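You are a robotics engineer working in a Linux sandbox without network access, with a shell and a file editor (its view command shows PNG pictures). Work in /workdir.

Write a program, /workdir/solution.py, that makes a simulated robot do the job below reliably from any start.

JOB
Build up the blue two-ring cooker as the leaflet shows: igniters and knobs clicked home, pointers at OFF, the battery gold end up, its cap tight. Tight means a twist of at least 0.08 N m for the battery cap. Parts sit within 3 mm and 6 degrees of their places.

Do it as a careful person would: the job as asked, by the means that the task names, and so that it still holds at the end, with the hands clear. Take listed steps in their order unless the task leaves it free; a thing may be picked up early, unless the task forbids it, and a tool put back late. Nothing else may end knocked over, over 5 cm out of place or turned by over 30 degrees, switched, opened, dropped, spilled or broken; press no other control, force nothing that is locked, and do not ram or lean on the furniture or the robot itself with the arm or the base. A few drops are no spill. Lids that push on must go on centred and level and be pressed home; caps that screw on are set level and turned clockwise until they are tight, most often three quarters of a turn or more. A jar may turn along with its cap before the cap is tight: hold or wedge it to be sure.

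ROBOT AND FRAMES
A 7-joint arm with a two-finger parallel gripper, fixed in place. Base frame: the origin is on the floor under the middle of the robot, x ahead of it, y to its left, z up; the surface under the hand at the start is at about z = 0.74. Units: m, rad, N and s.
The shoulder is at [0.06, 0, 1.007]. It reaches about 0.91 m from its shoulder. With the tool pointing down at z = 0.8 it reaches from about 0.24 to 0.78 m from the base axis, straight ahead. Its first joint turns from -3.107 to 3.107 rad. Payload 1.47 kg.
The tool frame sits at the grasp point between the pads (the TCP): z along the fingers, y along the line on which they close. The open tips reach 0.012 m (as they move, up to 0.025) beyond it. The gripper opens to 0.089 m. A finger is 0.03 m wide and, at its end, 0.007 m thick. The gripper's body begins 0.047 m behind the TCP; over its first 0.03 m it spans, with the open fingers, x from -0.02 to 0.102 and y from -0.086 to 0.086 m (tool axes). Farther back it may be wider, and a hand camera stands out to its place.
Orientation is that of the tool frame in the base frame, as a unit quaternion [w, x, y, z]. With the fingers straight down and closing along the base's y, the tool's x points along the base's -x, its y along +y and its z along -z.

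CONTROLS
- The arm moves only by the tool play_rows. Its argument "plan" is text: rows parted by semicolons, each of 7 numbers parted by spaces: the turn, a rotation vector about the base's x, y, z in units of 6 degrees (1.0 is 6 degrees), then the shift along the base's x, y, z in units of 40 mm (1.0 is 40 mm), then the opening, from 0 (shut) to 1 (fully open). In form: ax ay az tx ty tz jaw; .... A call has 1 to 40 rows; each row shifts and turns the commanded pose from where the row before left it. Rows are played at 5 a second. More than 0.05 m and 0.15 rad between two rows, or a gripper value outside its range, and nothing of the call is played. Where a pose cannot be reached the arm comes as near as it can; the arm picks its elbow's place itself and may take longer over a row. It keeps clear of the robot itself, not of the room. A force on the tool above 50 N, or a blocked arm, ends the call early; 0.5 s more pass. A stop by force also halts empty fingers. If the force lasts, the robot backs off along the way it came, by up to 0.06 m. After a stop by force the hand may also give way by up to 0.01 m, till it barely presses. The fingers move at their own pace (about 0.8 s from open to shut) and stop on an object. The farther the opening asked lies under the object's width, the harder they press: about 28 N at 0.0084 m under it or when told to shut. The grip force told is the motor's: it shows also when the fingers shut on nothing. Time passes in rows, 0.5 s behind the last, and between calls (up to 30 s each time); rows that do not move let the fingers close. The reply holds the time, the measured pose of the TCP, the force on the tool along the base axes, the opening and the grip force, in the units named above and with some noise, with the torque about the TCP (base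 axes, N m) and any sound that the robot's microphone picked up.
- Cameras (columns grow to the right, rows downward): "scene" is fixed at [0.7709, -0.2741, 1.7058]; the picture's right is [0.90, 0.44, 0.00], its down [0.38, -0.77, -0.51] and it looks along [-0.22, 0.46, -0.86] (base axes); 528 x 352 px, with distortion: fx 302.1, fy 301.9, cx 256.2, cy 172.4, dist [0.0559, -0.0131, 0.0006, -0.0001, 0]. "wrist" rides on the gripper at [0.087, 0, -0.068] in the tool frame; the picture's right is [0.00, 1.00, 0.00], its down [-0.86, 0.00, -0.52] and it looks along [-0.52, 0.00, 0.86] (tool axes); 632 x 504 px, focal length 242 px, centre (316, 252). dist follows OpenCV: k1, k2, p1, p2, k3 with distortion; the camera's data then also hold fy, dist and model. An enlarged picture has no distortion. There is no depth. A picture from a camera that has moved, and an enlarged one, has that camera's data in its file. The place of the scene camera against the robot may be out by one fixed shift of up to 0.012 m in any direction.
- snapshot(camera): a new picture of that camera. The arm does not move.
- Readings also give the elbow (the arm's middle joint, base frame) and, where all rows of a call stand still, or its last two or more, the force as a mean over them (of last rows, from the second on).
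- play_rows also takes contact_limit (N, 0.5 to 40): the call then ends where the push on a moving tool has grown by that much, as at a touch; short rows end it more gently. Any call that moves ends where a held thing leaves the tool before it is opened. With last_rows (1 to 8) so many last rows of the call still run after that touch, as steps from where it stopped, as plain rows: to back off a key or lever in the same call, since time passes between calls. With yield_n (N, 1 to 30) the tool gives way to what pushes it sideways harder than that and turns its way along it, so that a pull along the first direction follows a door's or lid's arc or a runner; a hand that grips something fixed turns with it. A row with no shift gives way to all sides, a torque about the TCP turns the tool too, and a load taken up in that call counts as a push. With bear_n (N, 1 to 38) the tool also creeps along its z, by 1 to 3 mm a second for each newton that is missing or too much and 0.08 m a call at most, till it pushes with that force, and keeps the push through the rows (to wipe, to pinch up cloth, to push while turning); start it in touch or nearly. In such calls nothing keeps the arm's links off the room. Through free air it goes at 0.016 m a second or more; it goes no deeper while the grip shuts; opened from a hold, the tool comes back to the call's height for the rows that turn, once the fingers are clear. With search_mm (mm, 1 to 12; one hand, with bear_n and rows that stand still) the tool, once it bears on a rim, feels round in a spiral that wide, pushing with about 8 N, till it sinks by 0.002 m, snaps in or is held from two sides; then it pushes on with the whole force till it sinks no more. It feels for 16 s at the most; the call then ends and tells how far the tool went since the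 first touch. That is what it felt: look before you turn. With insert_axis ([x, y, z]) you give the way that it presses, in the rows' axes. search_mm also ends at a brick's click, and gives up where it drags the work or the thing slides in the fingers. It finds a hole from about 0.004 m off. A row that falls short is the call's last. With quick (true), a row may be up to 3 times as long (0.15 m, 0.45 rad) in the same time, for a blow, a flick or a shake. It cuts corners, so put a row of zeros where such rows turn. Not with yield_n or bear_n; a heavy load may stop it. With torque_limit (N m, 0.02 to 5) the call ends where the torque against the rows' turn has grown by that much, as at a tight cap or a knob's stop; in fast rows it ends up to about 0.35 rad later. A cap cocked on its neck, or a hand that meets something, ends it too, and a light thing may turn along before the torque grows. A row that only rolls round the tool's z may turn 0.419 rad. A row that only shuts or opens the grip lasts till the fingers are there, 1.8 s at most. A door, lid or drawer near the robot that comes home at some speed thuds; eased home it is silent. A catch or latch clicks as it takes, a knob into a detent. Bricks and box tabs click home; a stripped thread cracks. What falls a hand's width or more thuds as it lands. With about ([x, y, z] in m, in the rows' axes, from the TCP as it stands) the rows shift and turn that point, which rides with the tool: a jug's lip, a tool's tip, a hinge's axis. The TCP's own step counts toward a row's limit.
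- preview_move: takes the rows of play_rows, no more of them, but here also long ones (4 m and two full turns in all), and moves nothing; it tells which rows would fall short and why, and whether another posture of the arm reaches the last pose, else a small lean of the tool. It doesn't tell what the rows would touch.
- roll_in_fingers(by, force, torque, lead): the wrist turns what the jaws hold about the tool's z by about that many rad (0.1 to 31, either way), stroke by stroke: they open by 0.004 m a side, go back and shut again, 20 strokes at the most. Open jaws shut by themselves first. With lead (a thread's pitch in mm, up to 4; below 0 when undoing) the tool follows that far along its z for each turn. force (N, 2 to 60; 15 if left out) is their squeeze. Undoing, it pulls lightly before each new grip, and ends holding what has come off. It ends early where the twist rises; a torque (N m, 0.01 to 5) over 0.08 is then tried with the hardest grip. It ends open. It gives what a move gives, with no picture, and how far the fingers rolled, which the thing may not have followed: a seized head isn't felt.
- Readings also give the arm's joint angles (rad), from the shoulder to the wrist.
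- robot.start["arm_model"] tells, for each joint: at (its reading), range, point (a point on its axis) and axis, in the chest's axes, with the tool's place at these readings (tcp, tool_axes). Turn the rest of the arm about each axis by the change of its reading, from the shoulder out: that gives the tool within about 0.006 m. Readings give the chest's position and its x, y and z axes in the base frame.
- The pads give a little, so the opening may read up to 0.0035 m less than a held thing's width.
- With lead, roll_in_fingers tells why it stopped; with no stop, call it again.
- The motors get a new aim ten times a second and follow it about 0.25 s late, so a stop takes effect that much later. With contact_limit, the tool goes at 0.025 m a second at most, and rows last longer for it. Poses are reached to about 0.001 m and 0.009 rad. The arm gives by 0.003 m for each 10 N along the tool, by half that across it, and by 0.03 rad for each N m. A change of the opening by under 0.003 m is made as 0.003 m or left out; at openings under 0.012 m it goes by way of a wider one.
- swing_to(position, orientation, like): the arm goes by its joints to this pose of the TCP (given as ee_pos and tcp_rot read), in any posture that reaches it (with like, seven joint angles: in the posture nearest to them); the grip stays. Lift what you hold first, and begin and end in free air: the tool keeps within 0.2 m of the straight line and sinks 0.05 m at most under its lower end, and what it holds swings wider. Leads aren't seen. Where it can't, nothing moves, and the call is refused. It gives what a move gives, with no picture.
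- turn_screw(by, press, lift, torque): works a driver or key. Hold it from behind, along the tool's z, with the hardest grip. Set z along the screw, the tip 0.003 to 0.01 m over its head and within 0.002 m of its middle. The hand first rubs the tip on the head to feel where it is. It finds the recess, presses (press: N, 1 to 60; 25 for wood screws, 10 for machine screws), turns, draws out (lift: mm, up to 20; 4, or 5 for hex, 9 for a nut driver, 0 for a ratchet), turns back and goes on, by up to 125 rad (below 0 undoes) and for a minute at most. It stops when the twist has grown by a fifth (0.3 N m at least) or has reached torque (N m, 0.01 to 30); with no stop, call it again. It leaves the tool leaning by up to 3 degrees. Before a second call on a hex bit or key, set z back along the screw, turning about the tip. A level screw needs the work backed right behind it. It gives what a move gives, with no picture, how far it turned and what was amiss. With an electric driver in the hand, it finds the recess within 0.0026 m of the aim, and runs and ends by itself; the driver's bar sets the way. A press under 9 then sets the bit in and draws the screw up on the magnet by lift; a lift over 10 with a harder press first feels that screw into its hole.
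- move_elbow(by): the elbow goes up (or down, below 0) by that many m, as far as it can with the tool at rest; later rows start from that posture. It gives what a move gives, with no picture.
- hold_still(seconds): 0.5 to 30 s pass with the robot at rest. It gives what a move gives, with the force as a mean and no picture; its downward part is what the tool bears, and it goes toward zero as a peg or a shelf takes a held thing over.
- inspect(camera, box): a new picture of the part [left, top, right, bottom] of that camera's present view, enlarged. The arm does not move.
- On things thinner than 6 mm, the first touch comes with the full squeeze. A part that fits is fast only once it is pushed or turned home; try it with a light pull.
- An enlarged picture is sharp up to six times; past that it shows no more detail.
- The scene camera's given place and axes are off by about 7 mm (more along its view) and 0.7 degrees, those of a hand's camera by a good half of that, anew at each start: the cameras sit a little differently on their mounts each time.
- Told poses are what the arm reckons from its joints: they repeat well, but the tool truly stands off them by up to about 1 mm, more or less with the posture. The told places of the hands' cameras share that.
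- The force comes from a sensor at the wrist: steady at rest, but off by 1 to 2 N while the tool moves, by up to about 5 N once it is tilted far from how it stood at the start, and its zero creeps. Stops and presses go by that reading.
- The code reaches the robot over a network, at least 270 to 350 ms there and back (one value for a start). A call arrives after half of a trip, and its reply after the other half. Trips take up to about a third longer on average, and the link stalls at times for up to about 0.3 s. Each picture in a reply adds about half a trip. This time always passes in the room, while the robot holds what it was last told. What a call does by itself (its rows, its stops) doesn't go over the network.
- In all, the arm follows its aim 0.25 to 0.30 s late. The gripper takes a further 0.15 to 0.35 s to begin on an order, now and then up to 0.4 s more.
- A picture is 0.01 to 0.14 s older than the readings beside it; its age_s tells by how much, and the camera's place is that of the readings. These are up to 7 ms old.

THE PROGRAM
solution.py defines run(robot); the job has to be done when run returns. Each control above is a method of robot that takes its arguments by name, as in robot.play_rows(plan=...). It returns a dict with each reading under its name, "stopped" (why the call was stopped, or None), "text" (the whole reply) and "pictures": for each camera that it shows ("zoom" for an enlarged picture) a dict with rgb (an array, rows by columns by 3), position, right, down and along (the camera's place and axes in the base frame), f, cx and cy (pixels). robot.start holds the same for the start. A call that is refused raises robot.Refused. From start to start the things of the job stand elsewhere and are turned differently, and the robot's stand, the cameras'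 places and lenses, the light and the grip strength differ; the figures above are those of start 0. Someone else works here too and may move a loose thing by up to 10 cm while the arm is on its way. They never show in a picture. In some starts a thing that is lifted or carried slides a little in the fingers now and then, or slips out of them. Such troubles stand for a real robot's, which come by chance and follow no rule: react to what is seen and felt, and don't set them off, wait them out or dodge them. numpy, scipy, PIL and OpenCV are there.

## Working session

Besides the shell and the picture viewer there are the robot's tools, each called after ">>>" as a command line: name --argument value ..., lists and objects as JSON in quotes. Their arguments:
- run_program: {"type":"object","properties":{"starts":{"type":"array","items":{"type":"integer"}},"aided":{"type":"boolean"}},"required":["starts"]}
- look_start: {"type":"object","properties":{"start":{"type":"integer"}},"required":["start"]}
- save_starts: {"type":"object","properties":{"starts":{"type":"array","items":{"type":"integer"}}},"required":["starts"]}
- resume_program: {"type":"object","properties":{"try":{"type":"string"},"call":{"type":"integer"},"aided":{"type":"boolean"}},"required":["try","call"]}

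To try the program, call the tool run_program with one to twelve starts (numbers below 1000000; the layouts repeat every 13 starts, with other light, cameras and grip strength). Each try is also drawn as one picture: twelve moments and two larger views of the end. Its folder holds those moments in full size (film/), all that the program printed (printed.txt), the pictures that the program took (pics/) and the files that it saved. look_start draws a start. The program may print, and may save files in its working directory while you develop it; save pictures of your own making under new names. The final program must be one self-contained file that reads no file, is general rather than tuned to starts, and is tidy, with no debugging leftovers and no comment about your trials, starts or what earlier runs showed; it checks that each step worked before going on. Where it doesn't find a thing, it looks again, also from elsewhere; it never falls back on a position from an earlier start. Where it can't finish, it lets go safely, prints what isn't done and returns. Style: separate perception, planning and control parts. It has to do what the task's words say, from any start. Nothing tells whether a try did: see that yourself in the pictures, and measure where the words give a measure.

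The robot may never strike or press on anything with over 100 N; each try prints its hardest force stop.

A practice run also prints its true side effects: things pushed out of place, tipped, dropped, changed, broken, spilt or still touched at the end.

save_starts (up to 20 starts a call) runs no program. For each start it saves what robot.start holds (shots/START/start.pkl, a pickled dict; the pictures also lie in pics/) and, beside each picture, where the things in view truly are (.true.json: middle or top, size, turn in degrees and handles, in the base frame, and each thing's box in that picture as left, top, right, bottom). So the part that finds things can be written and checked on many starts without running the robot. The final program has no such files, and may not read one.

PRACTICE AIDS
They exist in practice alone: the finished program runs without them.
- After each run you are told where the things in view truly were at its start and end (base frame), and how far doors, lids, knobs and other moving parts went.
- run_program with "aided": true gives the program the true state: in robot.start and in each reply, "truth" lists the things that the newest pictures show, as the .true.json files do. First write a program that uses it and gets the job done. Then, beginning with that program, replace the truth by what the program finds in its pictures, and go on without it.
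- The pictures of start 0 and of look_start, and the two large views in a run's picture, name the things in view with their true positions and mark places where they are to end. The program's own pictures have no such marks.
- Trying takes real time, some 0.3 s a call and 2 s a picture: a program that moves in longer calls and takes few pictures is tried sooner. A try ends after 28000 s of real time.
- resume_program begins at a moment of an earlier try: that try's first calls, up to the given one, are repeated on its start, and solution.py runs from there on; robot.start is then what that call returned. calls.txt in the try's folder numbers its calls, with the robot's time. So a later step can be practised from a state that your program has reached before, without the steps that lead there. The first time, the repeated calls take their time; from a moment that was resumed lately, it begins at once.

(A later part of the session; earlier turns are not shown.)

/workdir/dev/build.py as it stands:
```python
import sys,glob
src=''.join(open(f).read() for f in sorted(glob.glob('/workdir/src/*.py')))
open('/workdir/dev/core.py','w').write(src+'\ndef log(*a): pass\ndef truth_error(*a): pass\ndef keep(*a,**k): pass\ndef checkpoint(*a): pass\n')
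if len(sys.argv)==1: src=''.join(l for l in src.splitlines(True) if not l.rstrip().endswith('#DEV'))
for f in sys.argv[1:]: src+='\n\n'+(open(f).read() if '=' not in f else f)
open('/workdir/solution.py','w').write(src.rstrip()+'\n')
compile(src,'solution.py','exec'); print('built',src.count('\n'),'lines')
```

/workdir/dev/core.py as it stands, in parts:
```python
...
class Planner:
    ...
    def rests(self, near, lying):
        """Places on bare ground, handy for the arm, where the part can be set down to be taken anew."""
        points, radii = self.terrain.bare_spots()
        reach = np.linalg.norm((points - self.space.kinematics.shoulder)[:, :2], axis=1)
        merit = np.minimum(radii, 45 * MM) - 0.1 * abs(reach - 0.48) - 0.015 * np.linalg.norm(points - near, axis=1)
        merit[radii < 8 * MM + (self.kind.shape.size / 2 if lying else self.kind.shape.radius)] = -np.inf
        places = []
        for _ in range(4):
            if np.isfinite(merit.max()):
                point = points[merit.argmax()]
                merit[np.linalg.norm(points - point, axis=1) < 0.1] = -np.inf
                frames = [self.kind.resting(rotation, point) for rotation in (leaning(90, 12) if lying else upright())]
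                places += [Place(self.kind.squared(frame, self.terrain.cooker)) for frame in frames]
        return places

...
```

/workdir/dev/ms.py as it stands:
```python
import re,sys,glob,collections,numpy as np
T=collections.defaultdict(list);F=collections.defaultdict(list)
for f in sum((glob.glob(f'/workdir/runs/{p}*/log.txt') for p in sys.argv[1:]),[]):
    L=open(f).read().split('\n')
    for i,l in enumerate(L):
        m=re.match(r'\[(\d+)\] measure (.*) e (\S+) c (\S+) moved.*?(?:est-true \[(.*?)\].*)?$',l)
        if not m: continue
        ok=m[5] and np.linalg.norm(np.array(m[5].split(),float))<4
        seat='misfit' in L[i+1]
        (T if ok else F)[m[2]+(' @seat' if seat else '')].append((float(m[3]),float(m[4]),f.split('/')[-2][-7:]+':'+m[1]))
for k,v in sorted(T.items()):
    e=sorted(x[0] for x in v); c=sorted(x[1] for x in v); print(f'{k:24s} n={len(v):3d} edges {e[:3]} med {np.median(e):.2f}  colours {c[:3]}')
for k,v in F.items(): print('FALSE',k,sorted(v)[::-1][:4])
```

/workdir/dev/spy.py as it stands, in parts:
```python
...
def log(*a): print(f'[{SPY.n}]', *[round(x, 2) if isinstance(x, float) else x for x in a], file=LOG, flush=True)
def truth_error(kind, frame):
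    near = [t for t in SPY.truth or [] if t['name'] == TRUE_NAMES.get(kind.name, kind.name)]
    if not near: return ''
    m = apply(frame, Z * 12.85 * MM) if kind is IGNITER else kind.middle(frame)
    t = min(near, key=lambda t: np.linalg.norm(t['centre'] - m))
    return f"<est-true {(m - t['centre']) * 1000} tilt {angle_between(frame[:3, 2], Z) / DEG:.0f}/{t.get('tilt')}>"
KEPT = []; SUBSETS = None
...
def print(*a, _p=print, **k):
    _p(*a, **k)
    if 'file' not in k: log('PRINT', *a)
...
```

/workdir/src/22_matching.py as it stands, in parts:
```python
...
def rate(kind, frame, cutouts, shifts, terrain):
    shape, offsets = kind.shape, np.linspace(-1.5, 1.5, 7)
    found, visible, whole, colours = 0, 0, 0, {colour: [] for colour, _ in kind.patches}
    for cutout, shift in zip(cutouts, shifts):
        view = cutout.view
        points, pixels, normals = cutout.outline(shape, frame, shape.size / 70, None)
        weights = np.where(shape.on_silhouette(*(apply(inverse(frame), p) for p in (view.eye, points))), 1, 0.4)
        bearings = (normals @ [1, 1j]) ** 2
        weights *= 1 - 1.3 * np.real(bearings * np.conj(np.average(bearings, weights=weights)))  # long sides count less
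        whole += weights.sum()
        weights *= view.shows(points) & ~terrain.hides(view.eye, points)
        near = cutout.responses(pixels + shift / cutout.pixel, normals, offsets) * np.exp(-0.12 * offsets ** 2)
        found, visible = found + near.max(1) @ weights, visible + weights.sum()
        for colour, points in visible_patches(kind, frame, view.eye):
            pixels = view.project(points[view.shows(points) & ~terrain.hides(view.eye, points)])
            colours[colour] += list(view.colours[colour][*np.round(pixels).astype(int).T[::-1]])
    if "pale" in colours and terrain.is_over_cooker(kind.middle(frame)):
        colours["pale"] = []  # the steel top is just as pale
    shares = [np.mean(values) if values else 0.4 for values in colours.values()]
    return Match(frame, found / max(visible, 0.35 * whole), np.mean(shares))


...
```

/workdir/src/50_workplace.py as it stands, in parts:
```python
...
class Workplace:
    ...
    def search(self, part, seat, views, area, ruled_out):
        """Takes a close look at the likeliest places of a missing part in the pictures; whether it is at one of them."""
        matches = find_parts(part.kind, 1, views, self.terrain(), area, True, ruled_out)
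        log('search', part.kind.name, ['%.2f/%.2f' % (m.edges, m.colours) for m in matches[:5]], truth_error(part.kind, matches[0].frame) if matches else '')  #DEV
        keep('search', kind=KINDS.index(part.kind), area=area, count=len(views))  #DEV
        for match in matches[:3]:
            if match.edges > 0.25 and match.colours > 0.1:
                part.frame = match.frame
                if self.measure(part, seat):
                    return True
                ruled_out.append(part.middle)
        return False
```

```bash
cd /workdir; python3 - <<'EOF'
def sub(f, a, b):
    s=open(f).read(); assert s.count(a)==1, (f,a); open(f,'w').write(s.replace(a,b))
sub('src/22_matching.py','''        weights *= 1 - 1.3 * np.real(bearings * np.conj(np.average(bearings, weights=weights)))  # long sides count less
''','''        lengthwise = np.real(bearings * np.conj(np.average(bearings, weights=weights)))
        weights *= np.maximum(0.2, 1 - 1.3 * lengthwise)  # any straight edge would pass for a long side
''')
sub('src/50_workplace.py','''        for match in matches[:3]:
            if match.edges > 0.25 and match.colours > 0.1:''','''        for match in matches[:4]:
            if match.score > 0.18:''')
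EOF
cat > dev/sum.py <<'EOF'
"""sum.py RUN [-v]: one line per try plus everything unusual."""
import re,sys,glob,numpy as np
V='-v' in sys.argv
for f in sorted(glob.glob(f'/workdir/runs/{sys.argv[1]}*/log.txt')):
    L=open(f).read().split('\n'); print('##',f.split('/')[-2],'BUILT' if any('BUILT' in l for l in L) else 'FAILED',[l.split('clock')[-1] for l in L if '=====' in l][-1:])
    step='';out=[]
    for l in L:
        t=re.sub(r'\s+',' ',l.replace('<est-true','<')).replace('[ ','[')
        if '=====' in t: step=t.split()[2]; continue
        def num(p,i=1): m=re.search(p,t); return float(m[i]) if m else None
        vec=re.search(r'\] (?:lowered|felt in|set down) \[(.*?)\]',t); vec=np.array(vec[1].split(),float) if vec else None
        odd=('PRINT' in t and 'BUILT' not in t) or 'search' in t or 'REFUSED' in t or 'Error' in t or ('STOP' in t and 'it sank' not in t and 'twist at' not in t and 'snapped' not in t) or ('SOUND' in t and 'snap' not in t)
        odd|='measure' in t and (num(r' e (\S+)')<.48 or num(r' c (\S+)')<.27)
        odd|=('] hold' in t or '] hover' in t) and num(r' e (\S+)')<.34
        odd|='misfit' in t and (num(r'misfit (\S+)')>1.8 or abs(num(r'misfit \S+ (\S+)'))>2.2 or num(r'misfit \S+ \S+ (\S+)')>3)
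        odd|='felt in' in t and (np.hypot(*vec[:2])>3.2 or vec[2]>(5 if step=='11' else 2.5))
        odd|='set down' in t and abs(vec[2])>2.5
        odd|='pressed' in t and t.endswith(' 0')
        if odd or (V and 'swing' not in t and 'STOP' not in t): print('  s'+step,t[:150])
EOF
python3 dev/build.py dev/spy.py; cd dev; timeout 300 python3 mock.py 3 2 0.1 | tail -5
```

```text
built 2143 lines
left igniter: no way to take it was found
left igniter: no way to take it was found
left igniter: no way to take it was found
Stopped: the left igniter could not be fitted. Not done: left igniter, right igniter, left mixing tube, right mixing tube, large crown, small crown, large burner cap, small burner cap, left pan support, right pan support, battery, battery cap, left knob, right knob.
3 calls 118 rounds [17, 0, 0, 0, 0, 0, 0, 0, 0, 0, 0, 0, 0, 0] 50s
```

>>> run_program --starts '[13,15,20,21,23,25]' --aided true

```text
start 13: the program ran to its end; ended at 1557 s after 768 calls; force stops 0; side effects: none; picture: runs/016_start13/film.png
truly, at the start (base frame, m): large burner crown middle [0.201, 0.455, 0.761], turned 47.0 degrees; large burner cap middle [0.292, 0.391, 0.759], turned -45.0 degrees; round pan support middle [0.386, 0.598, 0.777], turned -90.0 degrees; mixing tube middle [0.841, -0.112, 0.748], turned -134.0 degrees; small burner crown middle [0.707, -0.126, 0.761], turned 22.0 degrees; small burner cap middle [0.702, -0.019, 0.759], turned -45.0 degrees; round pan support middle [0.808, 0.059, 0.779], turned -45.0 degrees; igniter battery middle [0.378, 0.206, 0.777], turned -119.0 degrees; spark igniter middle [0.315, 0.333, 0.756], turned 117.0 degrees; control knob middle [0.271, 0.247, 0.759], turned 100.0 degrees;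 spark igniter middle [0.609, -0.073, 0.756], turned 20.0 degrees; control knob middle [0.516, 0.002, 0.759], turned -151.0 degrees; battery cap middle [0.474, 0.069, 0.766], turned -90.0 degrees; two-ring cooker body middle [0.556, 0.245, 0.786], turned -45.0 degrees; birch plywood board middle [0.534, 0.223, 0.753], turned -45.0 degrees
truly, at the end (base frame, m): large burner crown middle [0.517, 0.323, 0.824], turned 92.0 degrees; large burner cap middle [0.517, 0.323, 0.834], turned 120.0 degrees; round pan support middle [0.517, 0.323, 0.831], turned -135.0 degrees; small burner crown middle [0.635, 0.205, 0.824], turned -97.0 degrees; small burner cap middle [0.634, 0.205, 0.834], turned -136.0 degrees; round pan support middle [0.635, 0.205, 0.831], turned -135.0 degrees; spark igniter middle [0.543, 0.297, 0.822], turned -74.0 degrees; control knob middle [0.431, 0.237, 0.816], turned -45.0 degrees; spark igniter middle [0.613, 0.226, 0.822], turned 146.0 degrees; control knob middle [0.55, 0.119, 0.816], turned -44.0 degrees; battery cap middle [0.494, 0.182, 0.824], turned -85.0 degrees; two-ring cooker body middle [0.556, 0.245, 0.786], turned -45.0 degrees; birch plywood board middle [0.534, 0.223, 0.753], turned -45.0 degrees; leaflet middle [0.81, 0.414, 0.873], turned -33.0 degrees
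BUILT

start 15: the program ran to its end; ended at 1805 s after 926 calls; force stops 0; side effects: none; picture: runs/016_start15/film.png
truly, at the start (base frame, m): mixing tube middle [0.211, 0.443, 0.763], turned -145.0 degrees; large burner crown middle [0.15, 0.534, 0.757], turned 10.0 degrees; large burner cap middle [0.292, 0.462, 0.759], turned -45.0 degrees; round pan support middle [0.387, 0.63, 0.779], turned -90.0 degrees; mixing tube middle [0.725, -0.081, 0.763], turned 124.0 degrees; small burner crown middle [0.744, 0.055, 0.761], turned -18.0 degrees; small burner cap middle [0.679, 0.013, 0.759], turned 78.0 degrees; round pan support middle [0.844, 0.124, 0.779], turned -137.0 degrees; igniter battery middle [0.429, 0.231, 0.777], turned 47.0 degrees; spark igniter middle [0.267, 0.318, 0.744], turned -102.0 degrees; control knob middle [0.33, 0.286, 0.763], turned -153.0 degrees; spark igniter middle [0.571, 0.013, 0.744], turned -78.0 degrees; control knob middle [0.513, 0.074, 0.758], turned -30.0 degrees; battery cap middle [0.462, 0.189, 0.766], turned 56.0 degrees
truly, at the end (base frame, m): large burner crown middle [0.516, 0.394, 0.824], turned -173.0 degrees; large burner cap middle [0.515, 0.394, 0.834], turned 105.0 degrees; round pan support middle [0.515, 0.394, 0.831], turned -135.0 degrees; small burner crown middle [0.634, 0.275, 0.824], turned -18.0 degrees; small burner cap middle [0.635, 0.275, 0.834], turned -27.0 degrees; round pan support middle [0.635, 0.275, 0.831], turned -135.0 degrees; spark igniter middle [0.542, 0.367, 0.822], turned -12.0 degrees; control knob middle [0.43, 0.308, 0.816], turned -44.0 degrees; control knob middle [0.549, 0.189, 0.816], turned -44.0 degrees; battery cap middle [0.493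, 0.252, 0.824], turned 87.0 degrees; two-ring cooker body middle [0.556, 0.315, 0.786], turned -45.0 degrees; birch plywood board middle [0.534, 0.294, 0.753], turned -45.0 degrees

  File "solution.py", line 1759, in find
    raise Stuck(f"the {part.kind.name} was not found")
<run_path>.Stuck: the large burner cap was not found

start 20: the program ran to its end; ended at 1434 s after 714 calls; force stops 0; side effects: none; picture: runs/016_start20/film.png
truly, at the start (base frame, m): mixing tube middle [0.397, 0.443, 0.763], turned 134.0 degrees; large burner crown middle [0.236, 0.375, 0.761], turned 34.0 degrees; large burner cap middle [0.363, 0.391, 0.759], turned -45.0 degrees; round pan support middle [0.316, 0.557, 0.778], turned -1.0 degrees; mixing tube middle [0.557, 0.106, 0.763], turned -135.0 degrees; small burner crown middle [0.818, -0.165, 0.761], turned -145.0 degrees; small burner cap middle [0.752, 0.02, 0.759], turned 93.0 degrees; round pan support middle [0.942, -0.018, 0.779], turned 113.0 degrees; igniter battery middle [0.425, 0.217, 0.777], turned 40.0 degrees; spark igniter middle [0.335, 0.325, 0.756], turned 79.0 degrees; control knob middle [0.388, 0.317, 0.763], turned 127.0 degrees; spark igniter middle [0.621, -0.046, 0.744], turned 51.0 degrees; control knob middle [0.588, 0.016, 0.763], turned 105.0 degrees; battery cap middle [0.534, 0.071, 0.766], turned 31.0 degrees
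truly, at the end (base frame, m): large burner crown middle [0.586, 0.324, 0.824], turned 33.0 degrees; large burner cap middle [0.586, 0.325, 0.834], turned 105.0 degrees; round pan support middle [0.587, 0.323, 0.831], turned -45.0 degrees; small burner crown middle [0.706, 0.205, 0.824], turned -146.0 degrees; small burner cap middle [0.706, 0.205, 0.834], turned -102.0 degrees; round pan support middle [0.706, 0.204, 0.831], turned -134.0 degrees; spark igniter middle [0.613, 0.297, 0.822], turned -77.0 degrees; control knob middle [0.501, 0.238, 0.816], turned -45.0 degrees; spark igniter middle [0.684, 0.226, 0.822], turned 34.0 degrees; control knob middle [0.62, 0.119, 0.816], turned -45.0 degrees; battery cap middle [0.564, 0.182, 0.824], turned 82.0 degrees; two-ring cooker body middle [0.627, 0.245, 0.786], turned -45.0 degrees; birch plywood board middle [0.605, 0.223, 0.753], turned -45.0 degrees; leaflet middle [0.801, 0.471, 0.873], turned -37.0 degrees
BUILT

start 21: the program ran to its end; ended at 1577 s after 780 calls; force stops 0; side effects: none; picture: runs/016_start21/film.png
truly, at the start (base frame, m): mixing tube middle [0.258, 0.17, 0.748], turned -45.0 degrees; large burner crown middle [0.088, 0.445, 0.761], turned -79.0 degrees; large burner cap middle [0.221, 0.391, 0.759], turned -45.0 degrees; round pan support middle [0.264, 0.548, 0.779], turned 137.0 degrees; mixing tube middle [0.62, 0.098, 0.763], turned 155.0 degrees; small burner crown middle [0.615, -0.134, 0.761], turned -29.0 degrees; small burner cap middle [0.617, 0.011, 0.759], turned 58.0 degrees; round pan support middle [0.804, -0.016, 0.779], turned -58.0 degrees; igniter battery middle [0.343, 0.146, 0.777], turned -49.0 degrees; spark igniter middle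 [0.168, 0.242, 0.745], turned -121.0 degrees; control knob middle [0.244, 0.235, 0.763], turned -27.0 degrees; spark igniter middle [0.556, -0.007, 0.756], turned 84.0 degrees; control knob middle [0.474, -0.029, 0.758], turned 68.0 degrees; battery cap middle [0.445, 0.031, 0.766], turned 131.0 degrees; two-ring cooker body middle [0.485, 0.245, 0.786], turned -45.0 degrees; birch plywood board middle [0.463, 0.223, 0.753], turned -45.0 degrees
truly, at the end (base frame, m): large burner crown middle [0.444, 0.323, 0.824], turned 131.0 degrees; large burner cap middle [0.444, 0.322, 0.834], turned 45.0 degrees; round pan support middle [0.444, 0.323, 0.831], turned 135.0 degrees; small burner crown middle [0.563, 0.204, 0.824], turned -29.0 degrees; small burner cap middle [0.563, 0.204, 0.834], turned 87.0 degrees; round pan support middle [0.563, 0.204, 0.831], turned -135.0 degrees; spark igniter middle [0.471, 0.297, 0.822], turned 58.0 degrees; control knob middle [0.359, 0.238, 0.816], turned -45.0 degrees; spark igniter middle [0.542, 0.226, 0.822], turned 125.0 degrees; control knob middle [0.478, 0.119, 0.816], turned -46.0 degrees; battery cap middle [0.422, 0.182, 0.824], turned -63.0 degrees; two-ring cooker body middle [0.485, 0.245, 0.786], turned -45.0 degrees; birch plywood board middle [0.463, 0.223, 0.753], turned -45.0 degrees; leaflet middle [0.655, 0.48, 0.873], turned -55.0 degrees
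right knob: it is no longer where it was
BUILT

start 23: the program ran to its end; ended at 1497 s after 715 calls; force stops 0; side effects: none; picture: runs/016_start23/film.png
truly, at the start (base frame, m): mixing tube middle [0.263, 0.205, 0.751], turned -129.0 degrees; large burner crown middle [0.334, 0.215, 0.761], turned 111.0 degrees; large burner cap middle [0.383, 0.083, 0.759], turned 102.0 degrees; round pan support middle [0.521, 0.138, 0.779], turned 86.0 degrees; mixing tube middle [0.286, -0.393, 0.763], turned 139.0 degrees; small burner crown middle [0.488, -0.612, 0.755], turned -74.0 degrees; small burner cap middle [0.342, -0.502, 0.759], turned -91.0 degrees; round pan support middle [0.51, -0.451, 0.779], turned 65.0 degrees; igniter battery middle [0.318, -0.081, 0.777], turned -81.0 degrees; spark igniter middle [0.28, 0.022, 0.756], turned 78.0 degrees; control knob middle [0.3, -0.025, 0.763], turned -115.0 degrees; spark igniter middle [0.253, -0.454, 0.745], turned 11.0 degrees; control knob middle [0.261, -0.307, 0.757], turned 90.0 degrees; battery cap middle [0.283, -0.211, 0.766], turned 103.0 degrees; two-ring cooker body middle [0.466, -0.17, 0.786], turned -90.0 degrees; birch plywood board middle [0.435, -0.17, 0.753], turned -90.0 degrees
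truly, at the end (base frame, m): large burner crown middle [0.494, -0.086, 0.824], turned 156.0 degrees; large burner cap middle [0.495, -0.086, 0.834], turned 37.0 degrees; round pan support middle [0.494, -0.086, 0.831], turned 0.0 degrees; small burner crown middle [0.494, -0.254, 0.824], turned 117.0 degrees; small burner cap middle [0.495, -0.254, 0.834], turned 148.0 degrees; round pan support middle [0.494, -0.254, 0.831], turned 0.0 degrees; spark igniter middle [0.493, -0.124, 0.822], turned -139.0 degrees; control knob middle [0.372, -0.086, 0.816], turned -89.0 degrees; spark igniter middle [0.493, -0.224, 0.822], turned -132.0 degrees; control knob middle [0.372, -0.254, 0.816], turned -89.0 degrees; battery cap middle [0.377, -0.17, 0.824], turned -37.0 degrees; two-ring cooker body middle [0.466, -0.17, 0.786], turned -90.0 degrees; birch plywood board middle [0.435, -0.17, 0.753], turned -90.0 degrees; leaflet middle [0.73, -0.257, 0.873], turned -89.0 degrees
BUILT

start 25: the program ran to its end; ended at 417 s after 195 calls; force stops 0; side effects: none; picture: runs/016_start25/film.png
truly, at the start (base frame, m): mixing tube middle [0.387, 0.362, 0.763], turned 24.0 degrees; large burner crown middle [0.246, 0.383, 0.761], turned -71.0 degrees; large burner cap middle [0.327, 0.426, 0.759], turned -45.0 degrees; round pan support middle [0.4, 0.585, 0.779], turned 62.0 degrees; mixing tube middle [0.598, 0.056, 0.763], turned 142.0 degrees; small burner crown middle [0.81, -0.076, 0.761], turned 45.0 degrees; small burner cap middle [0.736, -0.033, 0.759], turned -33.0 degrees; round pan support middle [0.899, 0.1, 0.779], turned -95.0 degrees; igniter battery middle [0.395, 0.218, 0.777], turned 179.0 degrees; spark igniter middle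 [0.307, 0.342, 0.756], turned -21.0 degrees; control knob middle [0.338, 0.284, 0.763], turned 30.0 degrees; spark igniter middle [0.632, -0.06, 0.744], turned -56.0 degrees; control knob middle [0.585, 0.002, 0.758], turned 70.0 degrees; battery cap middle [0.537, 0.099, 0.766], turned 12.0 degrees; two-ring cooker body middle [0.591, 0.28, 0.786], turned -45.0 degrees; birch plywood board middle [0.569, 0.258, 0.753], turned -45.0 degrees
truly, at the end (base frame, m): mixing tube middle [0.387, 0.362, 0.763], turned 24.0 degrees; large burner crown middle [0.246, 0.383, 0.761], turned -71.0 degrees; large burner cap middle [0.327, 0.426, 0.759], turned -45.0 degrees; round pan support middle [0.4, 0.585, 0.779], turned 62.0 degrees; mixing tube middle [0.598, 0.056, 0.763], turned 142.0 degrees; small burner crown middle [0.81, -0.076, 0.761], turned 45.0 degrees; small burner cap middle [0.736, -0.033, 0.759], turned -33.0 degrees; round pan support middle [0.899, 0.1, 0.779], turned -95.0 degrees; igniter battery middle [0.395, 0.218, 0.777], turned 179.0 degrees; spark igniter middle [0.307, 0.342, 0.756], turned -21.0 degrees; control knob middle [0.338, 0.284, 0.763], turned 30.0 degrees; spark igniter middle [0.632, -0.06, 0.744], turned -56.0 degrees; control knob middle [0.585, 0.002, 0.758], turned 70.0 degrees; battery cap middle [0.537, 0.099, 0.766], turned 12.0 degrees; two-ring cooker body middle [0.591, 0.28, 0.786], turned -45.0 degrees; birch plywood board middle [0.569, 0.258, 0.753], turned -45.0 degrees
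left igniter: no way to take it was found
left igniter: no way to take it was found
left igniter: no way to take it was found
left igniter: no way to take it was found
left igniter: no way to take it was found
left igniter: no way to take it was found
left igniter: no way to take it was found
left igniter: no way to take it was found
left igniter: no way to take it was found
left igniter: no way to take it was found
left igniter: no way to take it was found
left igniter: no way to take it was found
left igniter: no way to take it was found
left igniter: no way to take it was found
left igniter: no way to take it was found
left igniter: no way to take it was found
 "solution.py", line 2005, in work_off
    raise Stuck(f"the {step.name} could not be fitted")
<run_path>.Stuck: the left igniter could not be fitted
```

```bash
cd /workdir; python3 dev/sum.py 016 | awk '!(/no way to take/ && c++>1)' | cut -c1-170; python3 dev/ms.py 016
```

```text
## 016_start13 BUILT [' 1537.6']
battery                  n=  5 edges [0.65, 0.69, 0.72] med 0.72  colours [0.63, 0.71, 0.78]
battery @seat            n=  5 edges [0.74, 0.75, 0.75] med 0.75  colours [0.44, 0.45, 0.45]
battery cap              n=  5 edges [0.62, 0.67, 0.7] med 0.70  colours [0.68, 0.79, 0.82]
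battery cap @seat        n=  5 edges [0.74, 0.75, 0.75] med 0.75  colours [0.79, 0.87, 0.88]
igniter                  n= 38 edges [0.47, 0.47, 0.49] med 0.53  colours [0.4, 0.4, 0.4]
igniter @seat            n= 20 edges [0.58, 0.59, 0.59] med 0.65  colours [0.4, 0.4, 0.4]
knob                     n= 11 edges [0.55, 0.57, 0.58] med 0.59  colours [0.92, 0.95, 0.96]
knob @seat               n= 20 edges [0.59, 0.6, 0.61] med 0.64  colours [0.61, 0.66, 0.67]
large burner cap         n=  7 edges [0.67, 0.75, 0.76] med 0.76  colours [0.18, 0.24, 0.88]
large burner cap @seat   n=  9 edges [0.75, 0.75, 0.76] med 0.76  colours [0.26, 0.33, 0.33]
large crown              n=  5 edges [0.65, 0.65, 0.69] med 0.69  colours [0.71, 0.8, 0.82]
large crown @seat        n=  5 edges [0.62, 0.63, 0.64] med 0.64  colours [0.4, 0.4, 0.4]
mixing tube              n= 14 edges [0.74, 0.75, 0.75] med 0.77  colours [0.32, 0.69, 0.72]
mixing tube @seat        n= 10 edges [0.67, 0.74, 0.76] med 0.77  colours [0.56, 0.61, 0.63]
pan support              n= 10 edges [0.63, 0.63, 0.63] med 0.67  colours [0.82, 0.82, 0.86]
pan support @seat        n= 18 edges [0.63, 0.63, 0.63] med 0.64  colours [0.82, 0.87, 0.91]
small burner cap         n=  5 edges [0.72, 0.74, 0.75] med 0.75  colours [0.92, 0.94, 0.94]
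small burner cap @seat   n=  9 edges [0.76, 0.76, 0.76] med 0.77  colours [0.89, 0.89, 0.93]
small crown              n=  5 edges [0.7, 0.71, 0.71] med 0.71  colours [0.62, 0.75, 0.85]
small crown @seat        n=  5 edges [0.65, 0.67, 0.68] med 0.68  colours [0.4, 0.4, 0.4]
FALSE igniter [(0.22, 0.4, 'start15:132'), (0.18, 0.4, 'start15:125'), (0.12, 0.4, 'start15:147')]
FALSE large burner cap [(0.21, 0.11, 'start15:782'), (0.18, 0.54, 'start15:838'), (0.16, 0.11, 'start15:826'), (0.12, 0.51, 'start15:885')]
FALSE knob [(0.14, 0.65, 'start21:689'), (0.09, 0.57, 'start21:683')]Traceback (most recent call last):
  File "/workdir/dev/sum.py", line 13, in <module>
    odd|='measure' in t and (num(r' e (\S+)')<.48 or num(r' c (\S+)')<.27)
                             ^^^^^^^^^^^^^^^^^^^^
TypeError: '<' not supported between instances of 'NoneType' and 'float'
```

```bash
cd /workdir; ls; ls src dev; wc -l src/*; cat src/00_base* src/10_models* src/11_grips*
```

```text
dev
pics
runs
shots
solution.py
src
start0
dev:
a.png
b.png
build.py
cal.py
cams004.pkl
collect.py
core.py
data.py
dv.py
e1.py
e2.py
e3.py
e4.py
e5.py
e6.py
fitdim.py
geo.py
gt.pkl
h004.npy
h1.py
h2.py
kept.py
lib0.py
lint.py
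meas.py
mock.py
mont.py
ms.py
o1.py
o2.py
scenes.png
show.py
spy.py
sum.py
sv.py
t1.pkl
t1.py
t10.py
t2.py
t3.py
t4.pkl
t4.py
t5.py
t6.py
t7.py
t8.py
t9.py
t_close.py
truth.py
wrists.png
wrists2.png

src:
00_base.py
10_models.py
11_grips.py
12_kinds.py
14_terrain.py
15_kinematics.py
20_cameras.py
22_matching.py
30_space.py
32_grasps.py
40_control.py
50_workplace.py
55_handling.py
60_job.py
   129 src/00_base.py
   227 src/10_models.py
    77 src/11_grips.py
   144 src/12_kinds.py
    81 src/14_terrain.py
    61 src/15_kinematics.py
   207 src/20_cameras.py
   264 src/22_matching.py
    65 src/30_space.py
   131 src/32_grasps.py
   171 src/40_control.py
   217 src/50_workplace.py
   197 src/55_handling.py
   107 src/60_job.py
  2078 total
"""Builds up the two-ring cooker in the order of its leaflet.

Sections: geometry, models of the things, perception, planning, control, and the job itself.
Lengths are in metres and poses are 4 x 4 matrices; only the tables of shapes are in millimetres.
"""
from dataclasses import dataclass, field, replace
from functools import cached_property, lru_cache

import cv2
import numpy as np
from numpy.lib.stride_tricks import sliding_window_view
from scipy.optimize import least_squares
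from scipy.spatial.transform import Rotation

MM = 0.001
DEG = np.pi / 180
X, Y, Z = np.eye(3)
TABLE_HEIGHT = 0.74


class Trouble(Exception):
    """A move did not work out and may be tried anew; the message tells what was seen or felt."""


class Slipped(Trouble):
    """The held part has left the fingers."""


class Stuck(Exception):
    """The job can't go on."""


# ======================================================================================
# Geometry
# ======================================================================================

def turn(vector):
    return Rotation.from_rotvec(vector).as_matrix()


def turn_vector(matrix):
    return Rotation.from_matrix(matrix).as_rotvec()


def pose(position=(0, 0, 0), rotation=None):
    result = np.eye(4)
    result[:3, 3] = position
    if rotation is not None:
        result[:3, :3] = rotation
    return result


def inverse(frame):
    return pose(-frame[:3, :3].T @ frame[:3, 3], frame[:3, :3].T)


def apply(frame, points):
    return np.asarray(points) @ frame[:3, :3].T + frame[:3, 3]


def carried(frames, points):
    """The points as each of many frames places them."""
    return points @ frames[:, :3, :3].transpose(0, 2, 1) + frames[:, None, :3, 3]


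def shifted(frame, offset):
    return pose(frame[:3, 3] + offset, frame[:3, :3])


def nudge(step):
    """The pose of a step given as a shift followed by a rotation vector."""
    return pose(step[:3], turn(step[3:6]))


def unit(vector):
    return vector / (np.linalg.norm(vector, axis=-1, keepdims=True) + 1e-12)


def angle_between(a, b):
    return np.arccos(np.clip(np.sum(unit(a) * unit(b), axis=-1), -1, 1))


def level_direction(azimuth):
    return np.array([np.cos(azimuth), np.sin(azimuth), 0.0])


def direction_at(azimuth, rise):
    return np.cos(rise) * level_direction(azimuth) + np.sin(rise) * Z


def shortest_turn(a, b):
    """The smallest rotation that takes direction a to direction b."""
    axis = np.cross(a, b)
    if np.linalg.norm(axis) < 1e-9:
        axis = np.cross(a, X if abs(a[0]) < 0.9 else Y)
    return turn(unit(axis) * angle_between(a, b))


def spaced(low, high, step):
    return np.linspace(low, high, max(2, int(np.ceil(abs(high - low) / step)) + 1))


def around(count):
    return np.arange(count) * 2 * np.pi / count


def grid(*axes):
    return np.stack(np.meshgrid(*axes, indexing="ij"), -1).reshape(-1, len(axes))


def box_surface(low, high, step):
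    points = grid(*[spaced(a, b, step) for a, b in zip(low, high)])
    return points[(np.isclose(points, low) | np.isclose(points, high)).any(1)]


def round_kernel(radius):
    return cv2.getStructuringElement(cv2.MORPH_ELLIPSE, (2 * radius + 1, 2 * radius + 1))


def ring_kernel(inner, outer):
    """A filter that averages over a ring of cells."""
    distances = np.hypot(*np.mgrid[-outer:outer + 1, -outer:outer + 1])
    ring = np.float32((distances >= inner) & (distances <= outer))
    return ring / ring.sum()


FINGERS_DOWN = np.diag([-1.0, 1.0, -1.0])


# ======================================================================================
# Models: the parts, the cooker and the hand
# ======================================================================================

class Shape:
    """A solid: a (radius, height) profile turned about z, with bars and painted lines on it."""

    CELL = 0.1 * MM

    def __init__(self, profile, bars=(), lines=()):
        self.profile = np.array(profile, float) * MM
        self.bars = np.array(bars, float).reshape(-1, 2, 3) * MM
        self.lines = np.concatenate([np.array(lines, float).reshape(-1, 2, 3) * MM, self._bar_edges()])
        self.radius = self.profile[:, 0].max()
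        self.height = max([self.profile[:, 1].max(), *self.bars[:, 1, 2]])
        self.middle = Z * self.height / 2
        self.size = np.hypot(2 * self.radius, self.height)
        self.grain = float(np.clip(self.size / 70, 0.4 * MM, 1.2 * MM))
        self.cloud = self._surface(self.grain)
        self.sparse = self._surface(max(2 * MM, self.size / 30))
        self._section = self._draw_section()
        self._steps = np.r_[np.arange(0.4, 2.1, 0.4) * MM, spaced(2.5 * MM, self.size, self.size / 45)]

    def _bar_edges(self):
        edges = []
        for bar in self.bars:
            corners = grid(*bar.T)
            edges += [(a, b) for i, a in enumerate(corners) for b in corners[:i] if np.sum(a != b) == 1]
        return np.array(edges).reshape(-1, 2, 3)

    def _surface(self, step):
        points = [box_surface(low, high, step) for low, high in self.bars]
        for a, b in zip(self.profile, np.roll(self.profile, -1, 0)):
            for share in np.linspace(0, 1, int(np.linalg.norm(b - a) / step) + 1, endpoint=False):
                radius, height = a + share * (b - a)
                angles = around(int(2 * np.pi * radius / step) + 1)
                points.append(np.c_[radius * np.cos(angles), radius * np.sin(angles), 0 * angles + height])
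        return np.vstack(points)

    def _draw_section(self):
        section = np.zeros((int(self.height / self.CELL) + 12, int(self.radius / self.CELL) + 6), np.uint8)
        cv2.fillPoly(section, [np.round(self.profile / self.CELL + [0, 5]).astype(np.int32)], 1)
        return cv2.erode(section, np.ones((5, 5)), borderValue=1) > 0

    def contains(self, points):
        rows, columns = self._section.shape
        row = np.clip(points[..., 2] / self.CELL + 5.5, 0, rows - 1).astype(int)
        column = np.minimum(np.hypot(points[..., 0], points[..., 1]) / self.CELL + 0.5, columns - 1).astype(int)
        inside = self._section[row, column]
        for low, high in self.bars + np.array([[0.2 * MM], [-0.2 * MM]]):
            within = np.ones_like(inside)
            for axis in range(3):
                within &= (points[..., axis] > low[axis]) & (points[..., axis] < high[axis])
            inside |= within
        return inside

    def outline(self, eye, step):
        """Points and tangents of the creases and contours that are seen from the eye."""
        points, tangents = [], []
        lines = list(self.lines)
        distance, azimuth = np.hypot(eye[0], eye[1]), np.arctan2(eye[1], eye[0])
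        for (radius, height), (next_radius, next_height) in zip(self.profile, np.roll(self.profile, -1, 0)):
            if radius == 0:
                continue
            angles = around(int(2 * np.pi * radius / step) + 4)
            points.append(np.c_[radius * np.cos(angles), radius * np.sin(angles), 0 * angles + height])
            tangents.append(np.c_[-np.sin(angles), np.cos(angles), 0 * angles])
            if next_radius == radius and next_height > height and distance > radius:
                for side in (1, -1):
                    foot = radius * level_direction(azimuth + side * np.arccos(radius / distance))
                    lines.append((foot + Z * height, foot + Z * next_height))
        for a, b in lines:
            count = int(np.linalg.norm(b - a) / step) + 1
            points.append(a + np.outer((np.arange(count) + 0.5) / count, b - a))
            tangents.append(np.tile(unit(b - a), (count, 1)))
        points, tangents = np.vstack(points), np.vstack(tangents)
        seen = self.shows(eye, points) & (abs(np.sum(unit(eye - points) * tangents, axis=1)) < 0.97)
        return points[seen], tangents[seen]

    def shows(self, eye, points):
        return ~self.contains(points[:, None] + unit(eye - points)[:, None] * self._steps[:, None]).any(1)

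    def on_silhouette(self, eye, points):
        """Whether the line of sight only grazes the solid at each point."""
        return ~self.contains(points[:, None] - unit(eye - points)[:, None] * self._steps[2::2, None]).any(1)


def crown_shape(radius):
    wall, recess, spigot = radius, radius - 6, radius - 7.4
    return Shape([(8.8, 0), (spigot, 0), (spigot, 5.9), (wall, 5.9), (wall, 18), (recess + 1.05, 18),
                  (recess, 16.95), (recess, 11.45), (8.8, 11.45)])


def burner_cap_shape(radius):
    wall, spigot = radius, radius - 6.4
    return Shape([(0, 0), (spigot, 0), (spigot, 6), (wall, 6), (wall, 12.35), (wall - 0.7, 13.4), (0, 14.2)])


def support_shape():
    bars = [np.sort(np.round(bar @ turn(Z * azimuth).T, 3), axis=0) for azimuth in around(4)
            for bar in ([(67.7, -2.6, 10), (73.7, 2.6, 43.2)], [(34.6, -2.6, 43.2), (73.7, 2.6, 54.1)])]
    return Shape([(66.4, 0), (73, 0), (73, 10), (66.4, 10)], bars)


def cup_shape(radius):
    return Shape([(0, 0), (radius, 0), (radius, 12), (radius - 3.1, 12), (radius - 4.1, 11), (radius - 4.1, 0.1),
                  (4, 0.1), (4, 6.5), (2.5, 8), (0, 8)])


IGNITER_SHAPE = Shape([(0, 0), (1.7, 0), (2.5, 0.8), (2.5, 7.5), (4.55, 7.5), (4.55, 24.7), (3.5, 25.7),
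                       (1.25, 25.7), (1.25, 29), (0, 29)])
TUBE_SHAPE = Shape([(5.4, 0), (8.03, 0), (8.03, 22.1), (5.4, 22.1), (4.4, 21), (4.4, 1.1)])
BATTERY_SHAPE = Shape([(0, 0), (7, 0), (7, 35.7), (7, 48.7), (2.7, 48.9), (2.7, 50.1), (0, 50.1)])
BATTERY_CAP_SHAPE = Shape([(12.3, 0), (14.6, 0), (14.6, 22.9), (13.7, 24.1), (7.9, 24.1), (7.9, 26.5), (0, 27),
                           (0, 22), (11.2, 22), (11.2, 1)])
KNOB_SHAPE = Shape([(3.5, 0), (17.05, 0), (17.05, 7), (0, 7), (0, 6), (3.5, 6)],
                   [[(-16.1, -5.2, 7), (16.1, 5.2, 22)]],
                   [[(3, side, 22.2), (15, side, 22.2)] for side in (-1.35, 1.35)]
                   + [[(end, -1.35, 22.2), (end, 1.35, 22.2)] for end in (3, 15)])
SOCKET_SHAPE = Shape([(0, 0), (6, 0), (6, 8), (3.7, 8), (2.7, 7), (2.7, 0.1), (0, 0.1)])
SPINDLE_SHAPE = Shape([(0, 0), (3, 0), (3, 11), (2, 12), (0, 12)])
WELL_SHAPE = Shape([(7.7, 0), (10.9, 0), (10.9, 12), (8.95, 12), (7.7, 10.75)])
SMALL_HOLDER_SHAPE = Shape([(2.9, 0), (11, 0), (11, 8.7), (2.9, 8.7)])
LARGE_HOLDER_SHAPE = Shape([(7.8, 0), (13, 0), (13, 13.9), (7.8, 13.9)])
DISC_SHAPE = Shape([(0, 0), (65, 0), (62, 3.7), (0, 3.7)])

# The cooker's frame lies on its panel midway between the spindles: x to the small ring, y to the back.
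PANEL_DOTS = np.array([(-112.1, 0.8, 0.1), (-105.1, -20.75, 0.1), (55.9, 0.8, 0.1), (62.9, -20.75, 0.1)]) * MM
BURNERS = np.array([(-84, 121, 4.7), (84, 121, 4.7)]) * MM
SOCKETS = np.array([(-46.6, 121, 4.7), (53.5, 121, 4.7)]) * MM
SPINDLES = np.array([(-84, 0, 0), (84, 0, 0)]) * MM
WELL = np.array([0, 5.0, 0]) * MM
PLATE_LEVEL, BOARD_LEVEL, TABLE_LEVEL = 1 * MM, -52 * MM, -64 * MM
PLATE_OUTLINE = np.array([(-166, 43), (166, 198)]) * MM
BODY_OUTLINE = np.array([(-171, -30), (171, 205)]) * MM
BOARD_OUTLINE = np.array([(-430, -97.2), (430, 222.8)]) * MM
SEARCH_OUTLINE = np.array([(-600, -150), (600, 340)]) * MM
# Blocks that the arm keeps out of: the gas inlet, the leaning leaflet, and the ends of the table with their things.
KEEP_OUT = ([(np.array([(-25, 205), (25, 240)]) * MM, 0)]
            + [(np.array([(-290, front), (260, 590)]) * MM, level * MM)
               for front, level in ((238, 30), (285, 120), (330, 215))]
            + [(np.array([(left, -140), (left + 170, 590)]) * MM, 20 * MM) for left in (-800, 630)])
CUP_SHAPES = (cup_shape(26.1), cup_shape(19.1))
FIXTURES = ([(shape, at) for shape, at in zip(CUP_SHAPES, BURNERS)] + [(WELL_SHAPE, WELL)]
            + [(SOCKET_SHAPE, at) for at in SOCKETS] + [(SPINDLE_SHAPE, at) for at in SPINDLES]
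            + [(DISC_SHAPE, at - Z * DISC_SHAPE.height) for at in BURNERS]
            + [(SMALL_HOLDER_SHAPE, np.array([side * 225.1 * MM, -57.2 * MM, BOARD_LEVEL])) for side in (-1, 1)]
            + [(LARGE_HOLDER_SHAPE, np.array([-60.3 * MM, -72.3 * MM, BOARD_LEVEL]))])


class Hand:
    """The gripper with its camera, in the tool frame."""

    OPEN = 88.8 * MM
    SIDE_ROOM = 3.5 * MM
    HALF_WIDTH = 16.5 * MM
    CORNER = 4 * MM
    THICKNESS = 6.5 * MM
    BODY = np.array([[(-28, -54, -85), (28, 54, -49)], [(-40, -52, -210), (40, 52, -85)],
                     [(-62, -21, -130), (-35, 21, -80)], [(74, -17, -110), (114, 17, -66)],
                     [(35, -8, -135), (80, 8, -92)]]) * MM

    @staticmethod
    def reach(gap):
        """How far the fingertips stand beyond the TCP; they swing on links."""
        return np.sqrt((54 * MM) ** 2 - (gap / 2 - 9.5 * MM) ** 2) - 28.9 * MM

    @classmethod
    def finger_boxes(cls, gap):
        """Plate, rib and links of both fingers."""
        inner, outer, tip = gap / 2, gap / 2 + cls.THICKNESS, cls.reach(gap)
        right = np.array([[(-cls.HALF_WIDTH, inner, tip - 42 * MM), (cls.HALF_WIDTH, outer, tip)],
                          [(-8.5 * MM, outer, tip - 42 * MM), (8.5 * MM, outer + 6 * MM, tip - 9 * MM)],
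                          [(-15 * MM, inner, -60 * MM), (15 * MM, outer + 12 * MM, tip - 40 * MM)],
                          [(-9 * MM, outer, -80 * MM), (9 * MM, outer + 46 * MM - 0.13 * gap, tip - 55 * MM)]])
        return np.concatenate([right, np.sort(right * [1, -1, 1], axis=1)])

    @classmethod
    @lru_cache(maxsize=64)
    def finger_points(cls, gap):
        """Points on the outer ends of the fingers, whose corners are rounded."""
        boxes = cls.finger_boxes(gap)
        points = np.vstack([box_surface(low, high, 3.3 * MM) for low, high in boxes[[0, 1, 4, 5]]])
        centres = np.c_[np.sign(points[:, 0]) * (cls.HALF_WIDTH - cls.CORNER), points[:, 1],
                        np.full(len(points), cls.reach(gap) - cls.CORNER)]
        corner = (abs(points[:, 0]) > abs(centres[:, 0])) & (points[:, 2] > centres[:, 2])
        points[corner] = centres[corner] + cls.CORNER * unit(points[corner] - centres[corner])
        rim = (abs(points[:, 0]) > cls.HALF_WIDTH - 1e-6) | corner | (points[:, 2] > cls.reach(gap) - 14 * MM)
        return points[rim]

    @classmethod
    @lru_cache(maxsize=64)
    def body_points(cls, gap):
        boxes = np.concatenate([cls.BODY, cls.finger_boxes(gap)[[2, 3, 6, 7]]])
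        return np.vstack([box_surface(low, high, 16 * MM) for low, high in boxes])

    @classmethod
    def outer_points(cls, gap):
        return np.vstack([cls.finger_points(gap)[::5], cls.body_points(gap)[::2]])

    @classmethod
    def opening_for(cls, width):
        return max(width + 2 * cls.SIDE_ROOM, 13 * MM)

    @classmethod
    @lru_cache(maxsize=64)
    def closing_points(cls, width):
        """Points on the fingers as they stand open round a thing of that width, and on their tips once shut on it."""
        shut = cls.finger_points(width)
        return np.vstack([cls.finger_points(cls.opening_for(width)), shut[shut[:, 2] > cls.reach(width) - 3 * MM]])

    @classmethod
    def on_pads(cls, points, gap):
        """Which points lie between the pads, well away from their edges."""
        beyond = np.stack([abs(points[..., 0]) - cls.HALF_WIDTH, points[..., 2] - cls.reach(gap)]) + cls.CORNER
        return (np.hypot(*np.maximum(beyond, 0)) < cls.CORNER - MM) & (points[..., 2] > cls.reach(gap) - 34 * MM)

    @classmethod
    def hides(cls, eye, points, gap, margin):
        """Which of the points the fingers or the palm hide from the eye."""
        boxes = np.concatenate([cls.finger_boxes(gap), cls.BODY[:1]]) + np.array([[-margin], [margin]])
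        rays = points - eye
        shares = (boxes[:, :, None] - eye) / np.where(abs(rays) < 1e-9, 1e-9, rays)
        enter, leave = shares.min(1).max(-1), shares.max(1).min(-1)
        return ((enter < leave) & (enter < 1) & (leave > 0)).any(0)


@dataclass(eq=False)
class Handle:
    """Two opposite faces of a part. In each of its `frames` the fingers close along y and bear on the `spots`."""

    width: float
    spots: np.ndarray
    frames: np.ndarray
    rotations: np.ndarray
    cost: float = 0.0
    whole: bool = False                 # whether the pads must cover all of the spots


def tilted_tools(steepest, rolls=(0,)):
    """Rotations of the tool that close along y and lean by up to that many degrees from straight down."""
    tilts = np.arange(-steepest, steepest + 1, 7.5) * DEG
    return np.array([turn(Y * tilt) @ FINGERS_DOWN @ turn(Z * roll) for roll in rolls for tilt in tilts])


def yawed(count):
    return np.array([pose(rotation=turn(Z * yaw)) for yaw in around(count)])


def wall_handle(radius, low, high, steepest, frames=yawed(24), cost=0.0):
    spots = grid([0], [0], spaced(low, high, 0.5)) * MM
    return Handle(2 * radius * MM, spots, frames, tilted_tools(steepest), cost)


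def bar_handle(thickness, lengthwise, upward, steepest, frames):
    spots = grid(spaced(*lengthwise, 2), [0], spaced(*upward, 1.2)) * MM
    return Handle(thickness * MM, spots, frames, tilted_tools(steepest, (0, np.pi)))


def end_handle(length, radius):
    """The two ends of a lying part, by which it can be fetched from beside a wall."""
    spots = grid([-radius, radius], [-length / 2, length / 2], [-radius, radius]) * MM
    frames = yawed(24) @ pose(Z * length / 2 * MM, turn(X * np.pi / 2))
    rolls = np.array([0, -6, 6, -12, 12, 180, 174, 186, 168, 192]) * DEG
    return Handle(length * MM, spots, frames, tilted_tools(0, rolls), 2.4, whole=True)


class Grips:
    """The ways to hold a part by a handle with one rotation of the tool: the tool's places, and a cost for each."""

    LEAST_HOLD = 3 * MM

    def __init__(self, shape, handle, rotation):
        self.handle, self.rotation = handle, rotation
        reach, spots = Hand.reach(handle.width), handle.spots @ rotation * [1, 0, 1]
        middle, half = spots.mean(0), np.ptp(spots, axis=0) / 2
        step = np.clip(shape.size / 20, 1.25 * MM, 2.5 * MM)
        steps = int((Hand.HALF_WIDTH + half[0]) / step)
        places = middle - grid(np.arange(-steps, steps + 1) * step, [0],
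                               reach - np.arange(MM - half[2], max(half[2] + 5 * MM, 14 * MM), max(MM, half[2] / 12)))
        held = Hand.on_pads(spots - places[:, None], handle.width)
        shares = held / np.maximum(1, held.sum(1, keepdims=True))
        centres = shares @ spots
        lengths = np.sqrt(12 * np.maximum(0, shares @ np.sum(spots ** 2, axis=1) - np.sum(centres ** 2, axis=1)))
        cloud = apply(inverse(handle.frames[0]), shape.sparse) @ rotation
        good = (held.all(1) if handle.whole else lengths > self.LEAST_HOLD) & ~self._strikes(cloud, places)
        off_pad = abs(centres - places)[:, 0] / Hand.HALF_WIDTH
        lever = np.linalg.norm(centres - cloud.mean(0), axis=1)
        weakness = lengths / 0.02 if handle.whole else 12 * MM / np.maximum(lengths, self.LEAST_HOLD)
        costs = handle.cost + weakness + 0.3 * off_pad + lever / 0.1
        self.places, self.costs = places[good] @ rotation.T, costs[good]

    def _strikes(self, cloud, places):
        """Whether the part, given along the tool's axes, is in the way of the hand as that comes to each place."""
        width, margin = self.handle.width, np.array([[-1, 0, -1000], [1, 0, 1]]) * MM
        fingers = [Hand.finger_boxes(gap) + margin for gap in (width + 2 * MM, Hand.opening_for(width) + MM)]
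        struck = np.zeros(len(places), bool)
        for low, high in np.concatenate([*fingers, Hand.BODY + 8 * margin]):
            beside = cloud[(cloud[:, 1] > low[1]) & (cloud[:, 1] < high[1])]
            across, along = (beside[:, axis] - places[:, axis, None] for axis in (0, 2))
            struck |= ((across > low[0]) & (across < high[0]) & (along < high[2])).any(1)
        return struck
```

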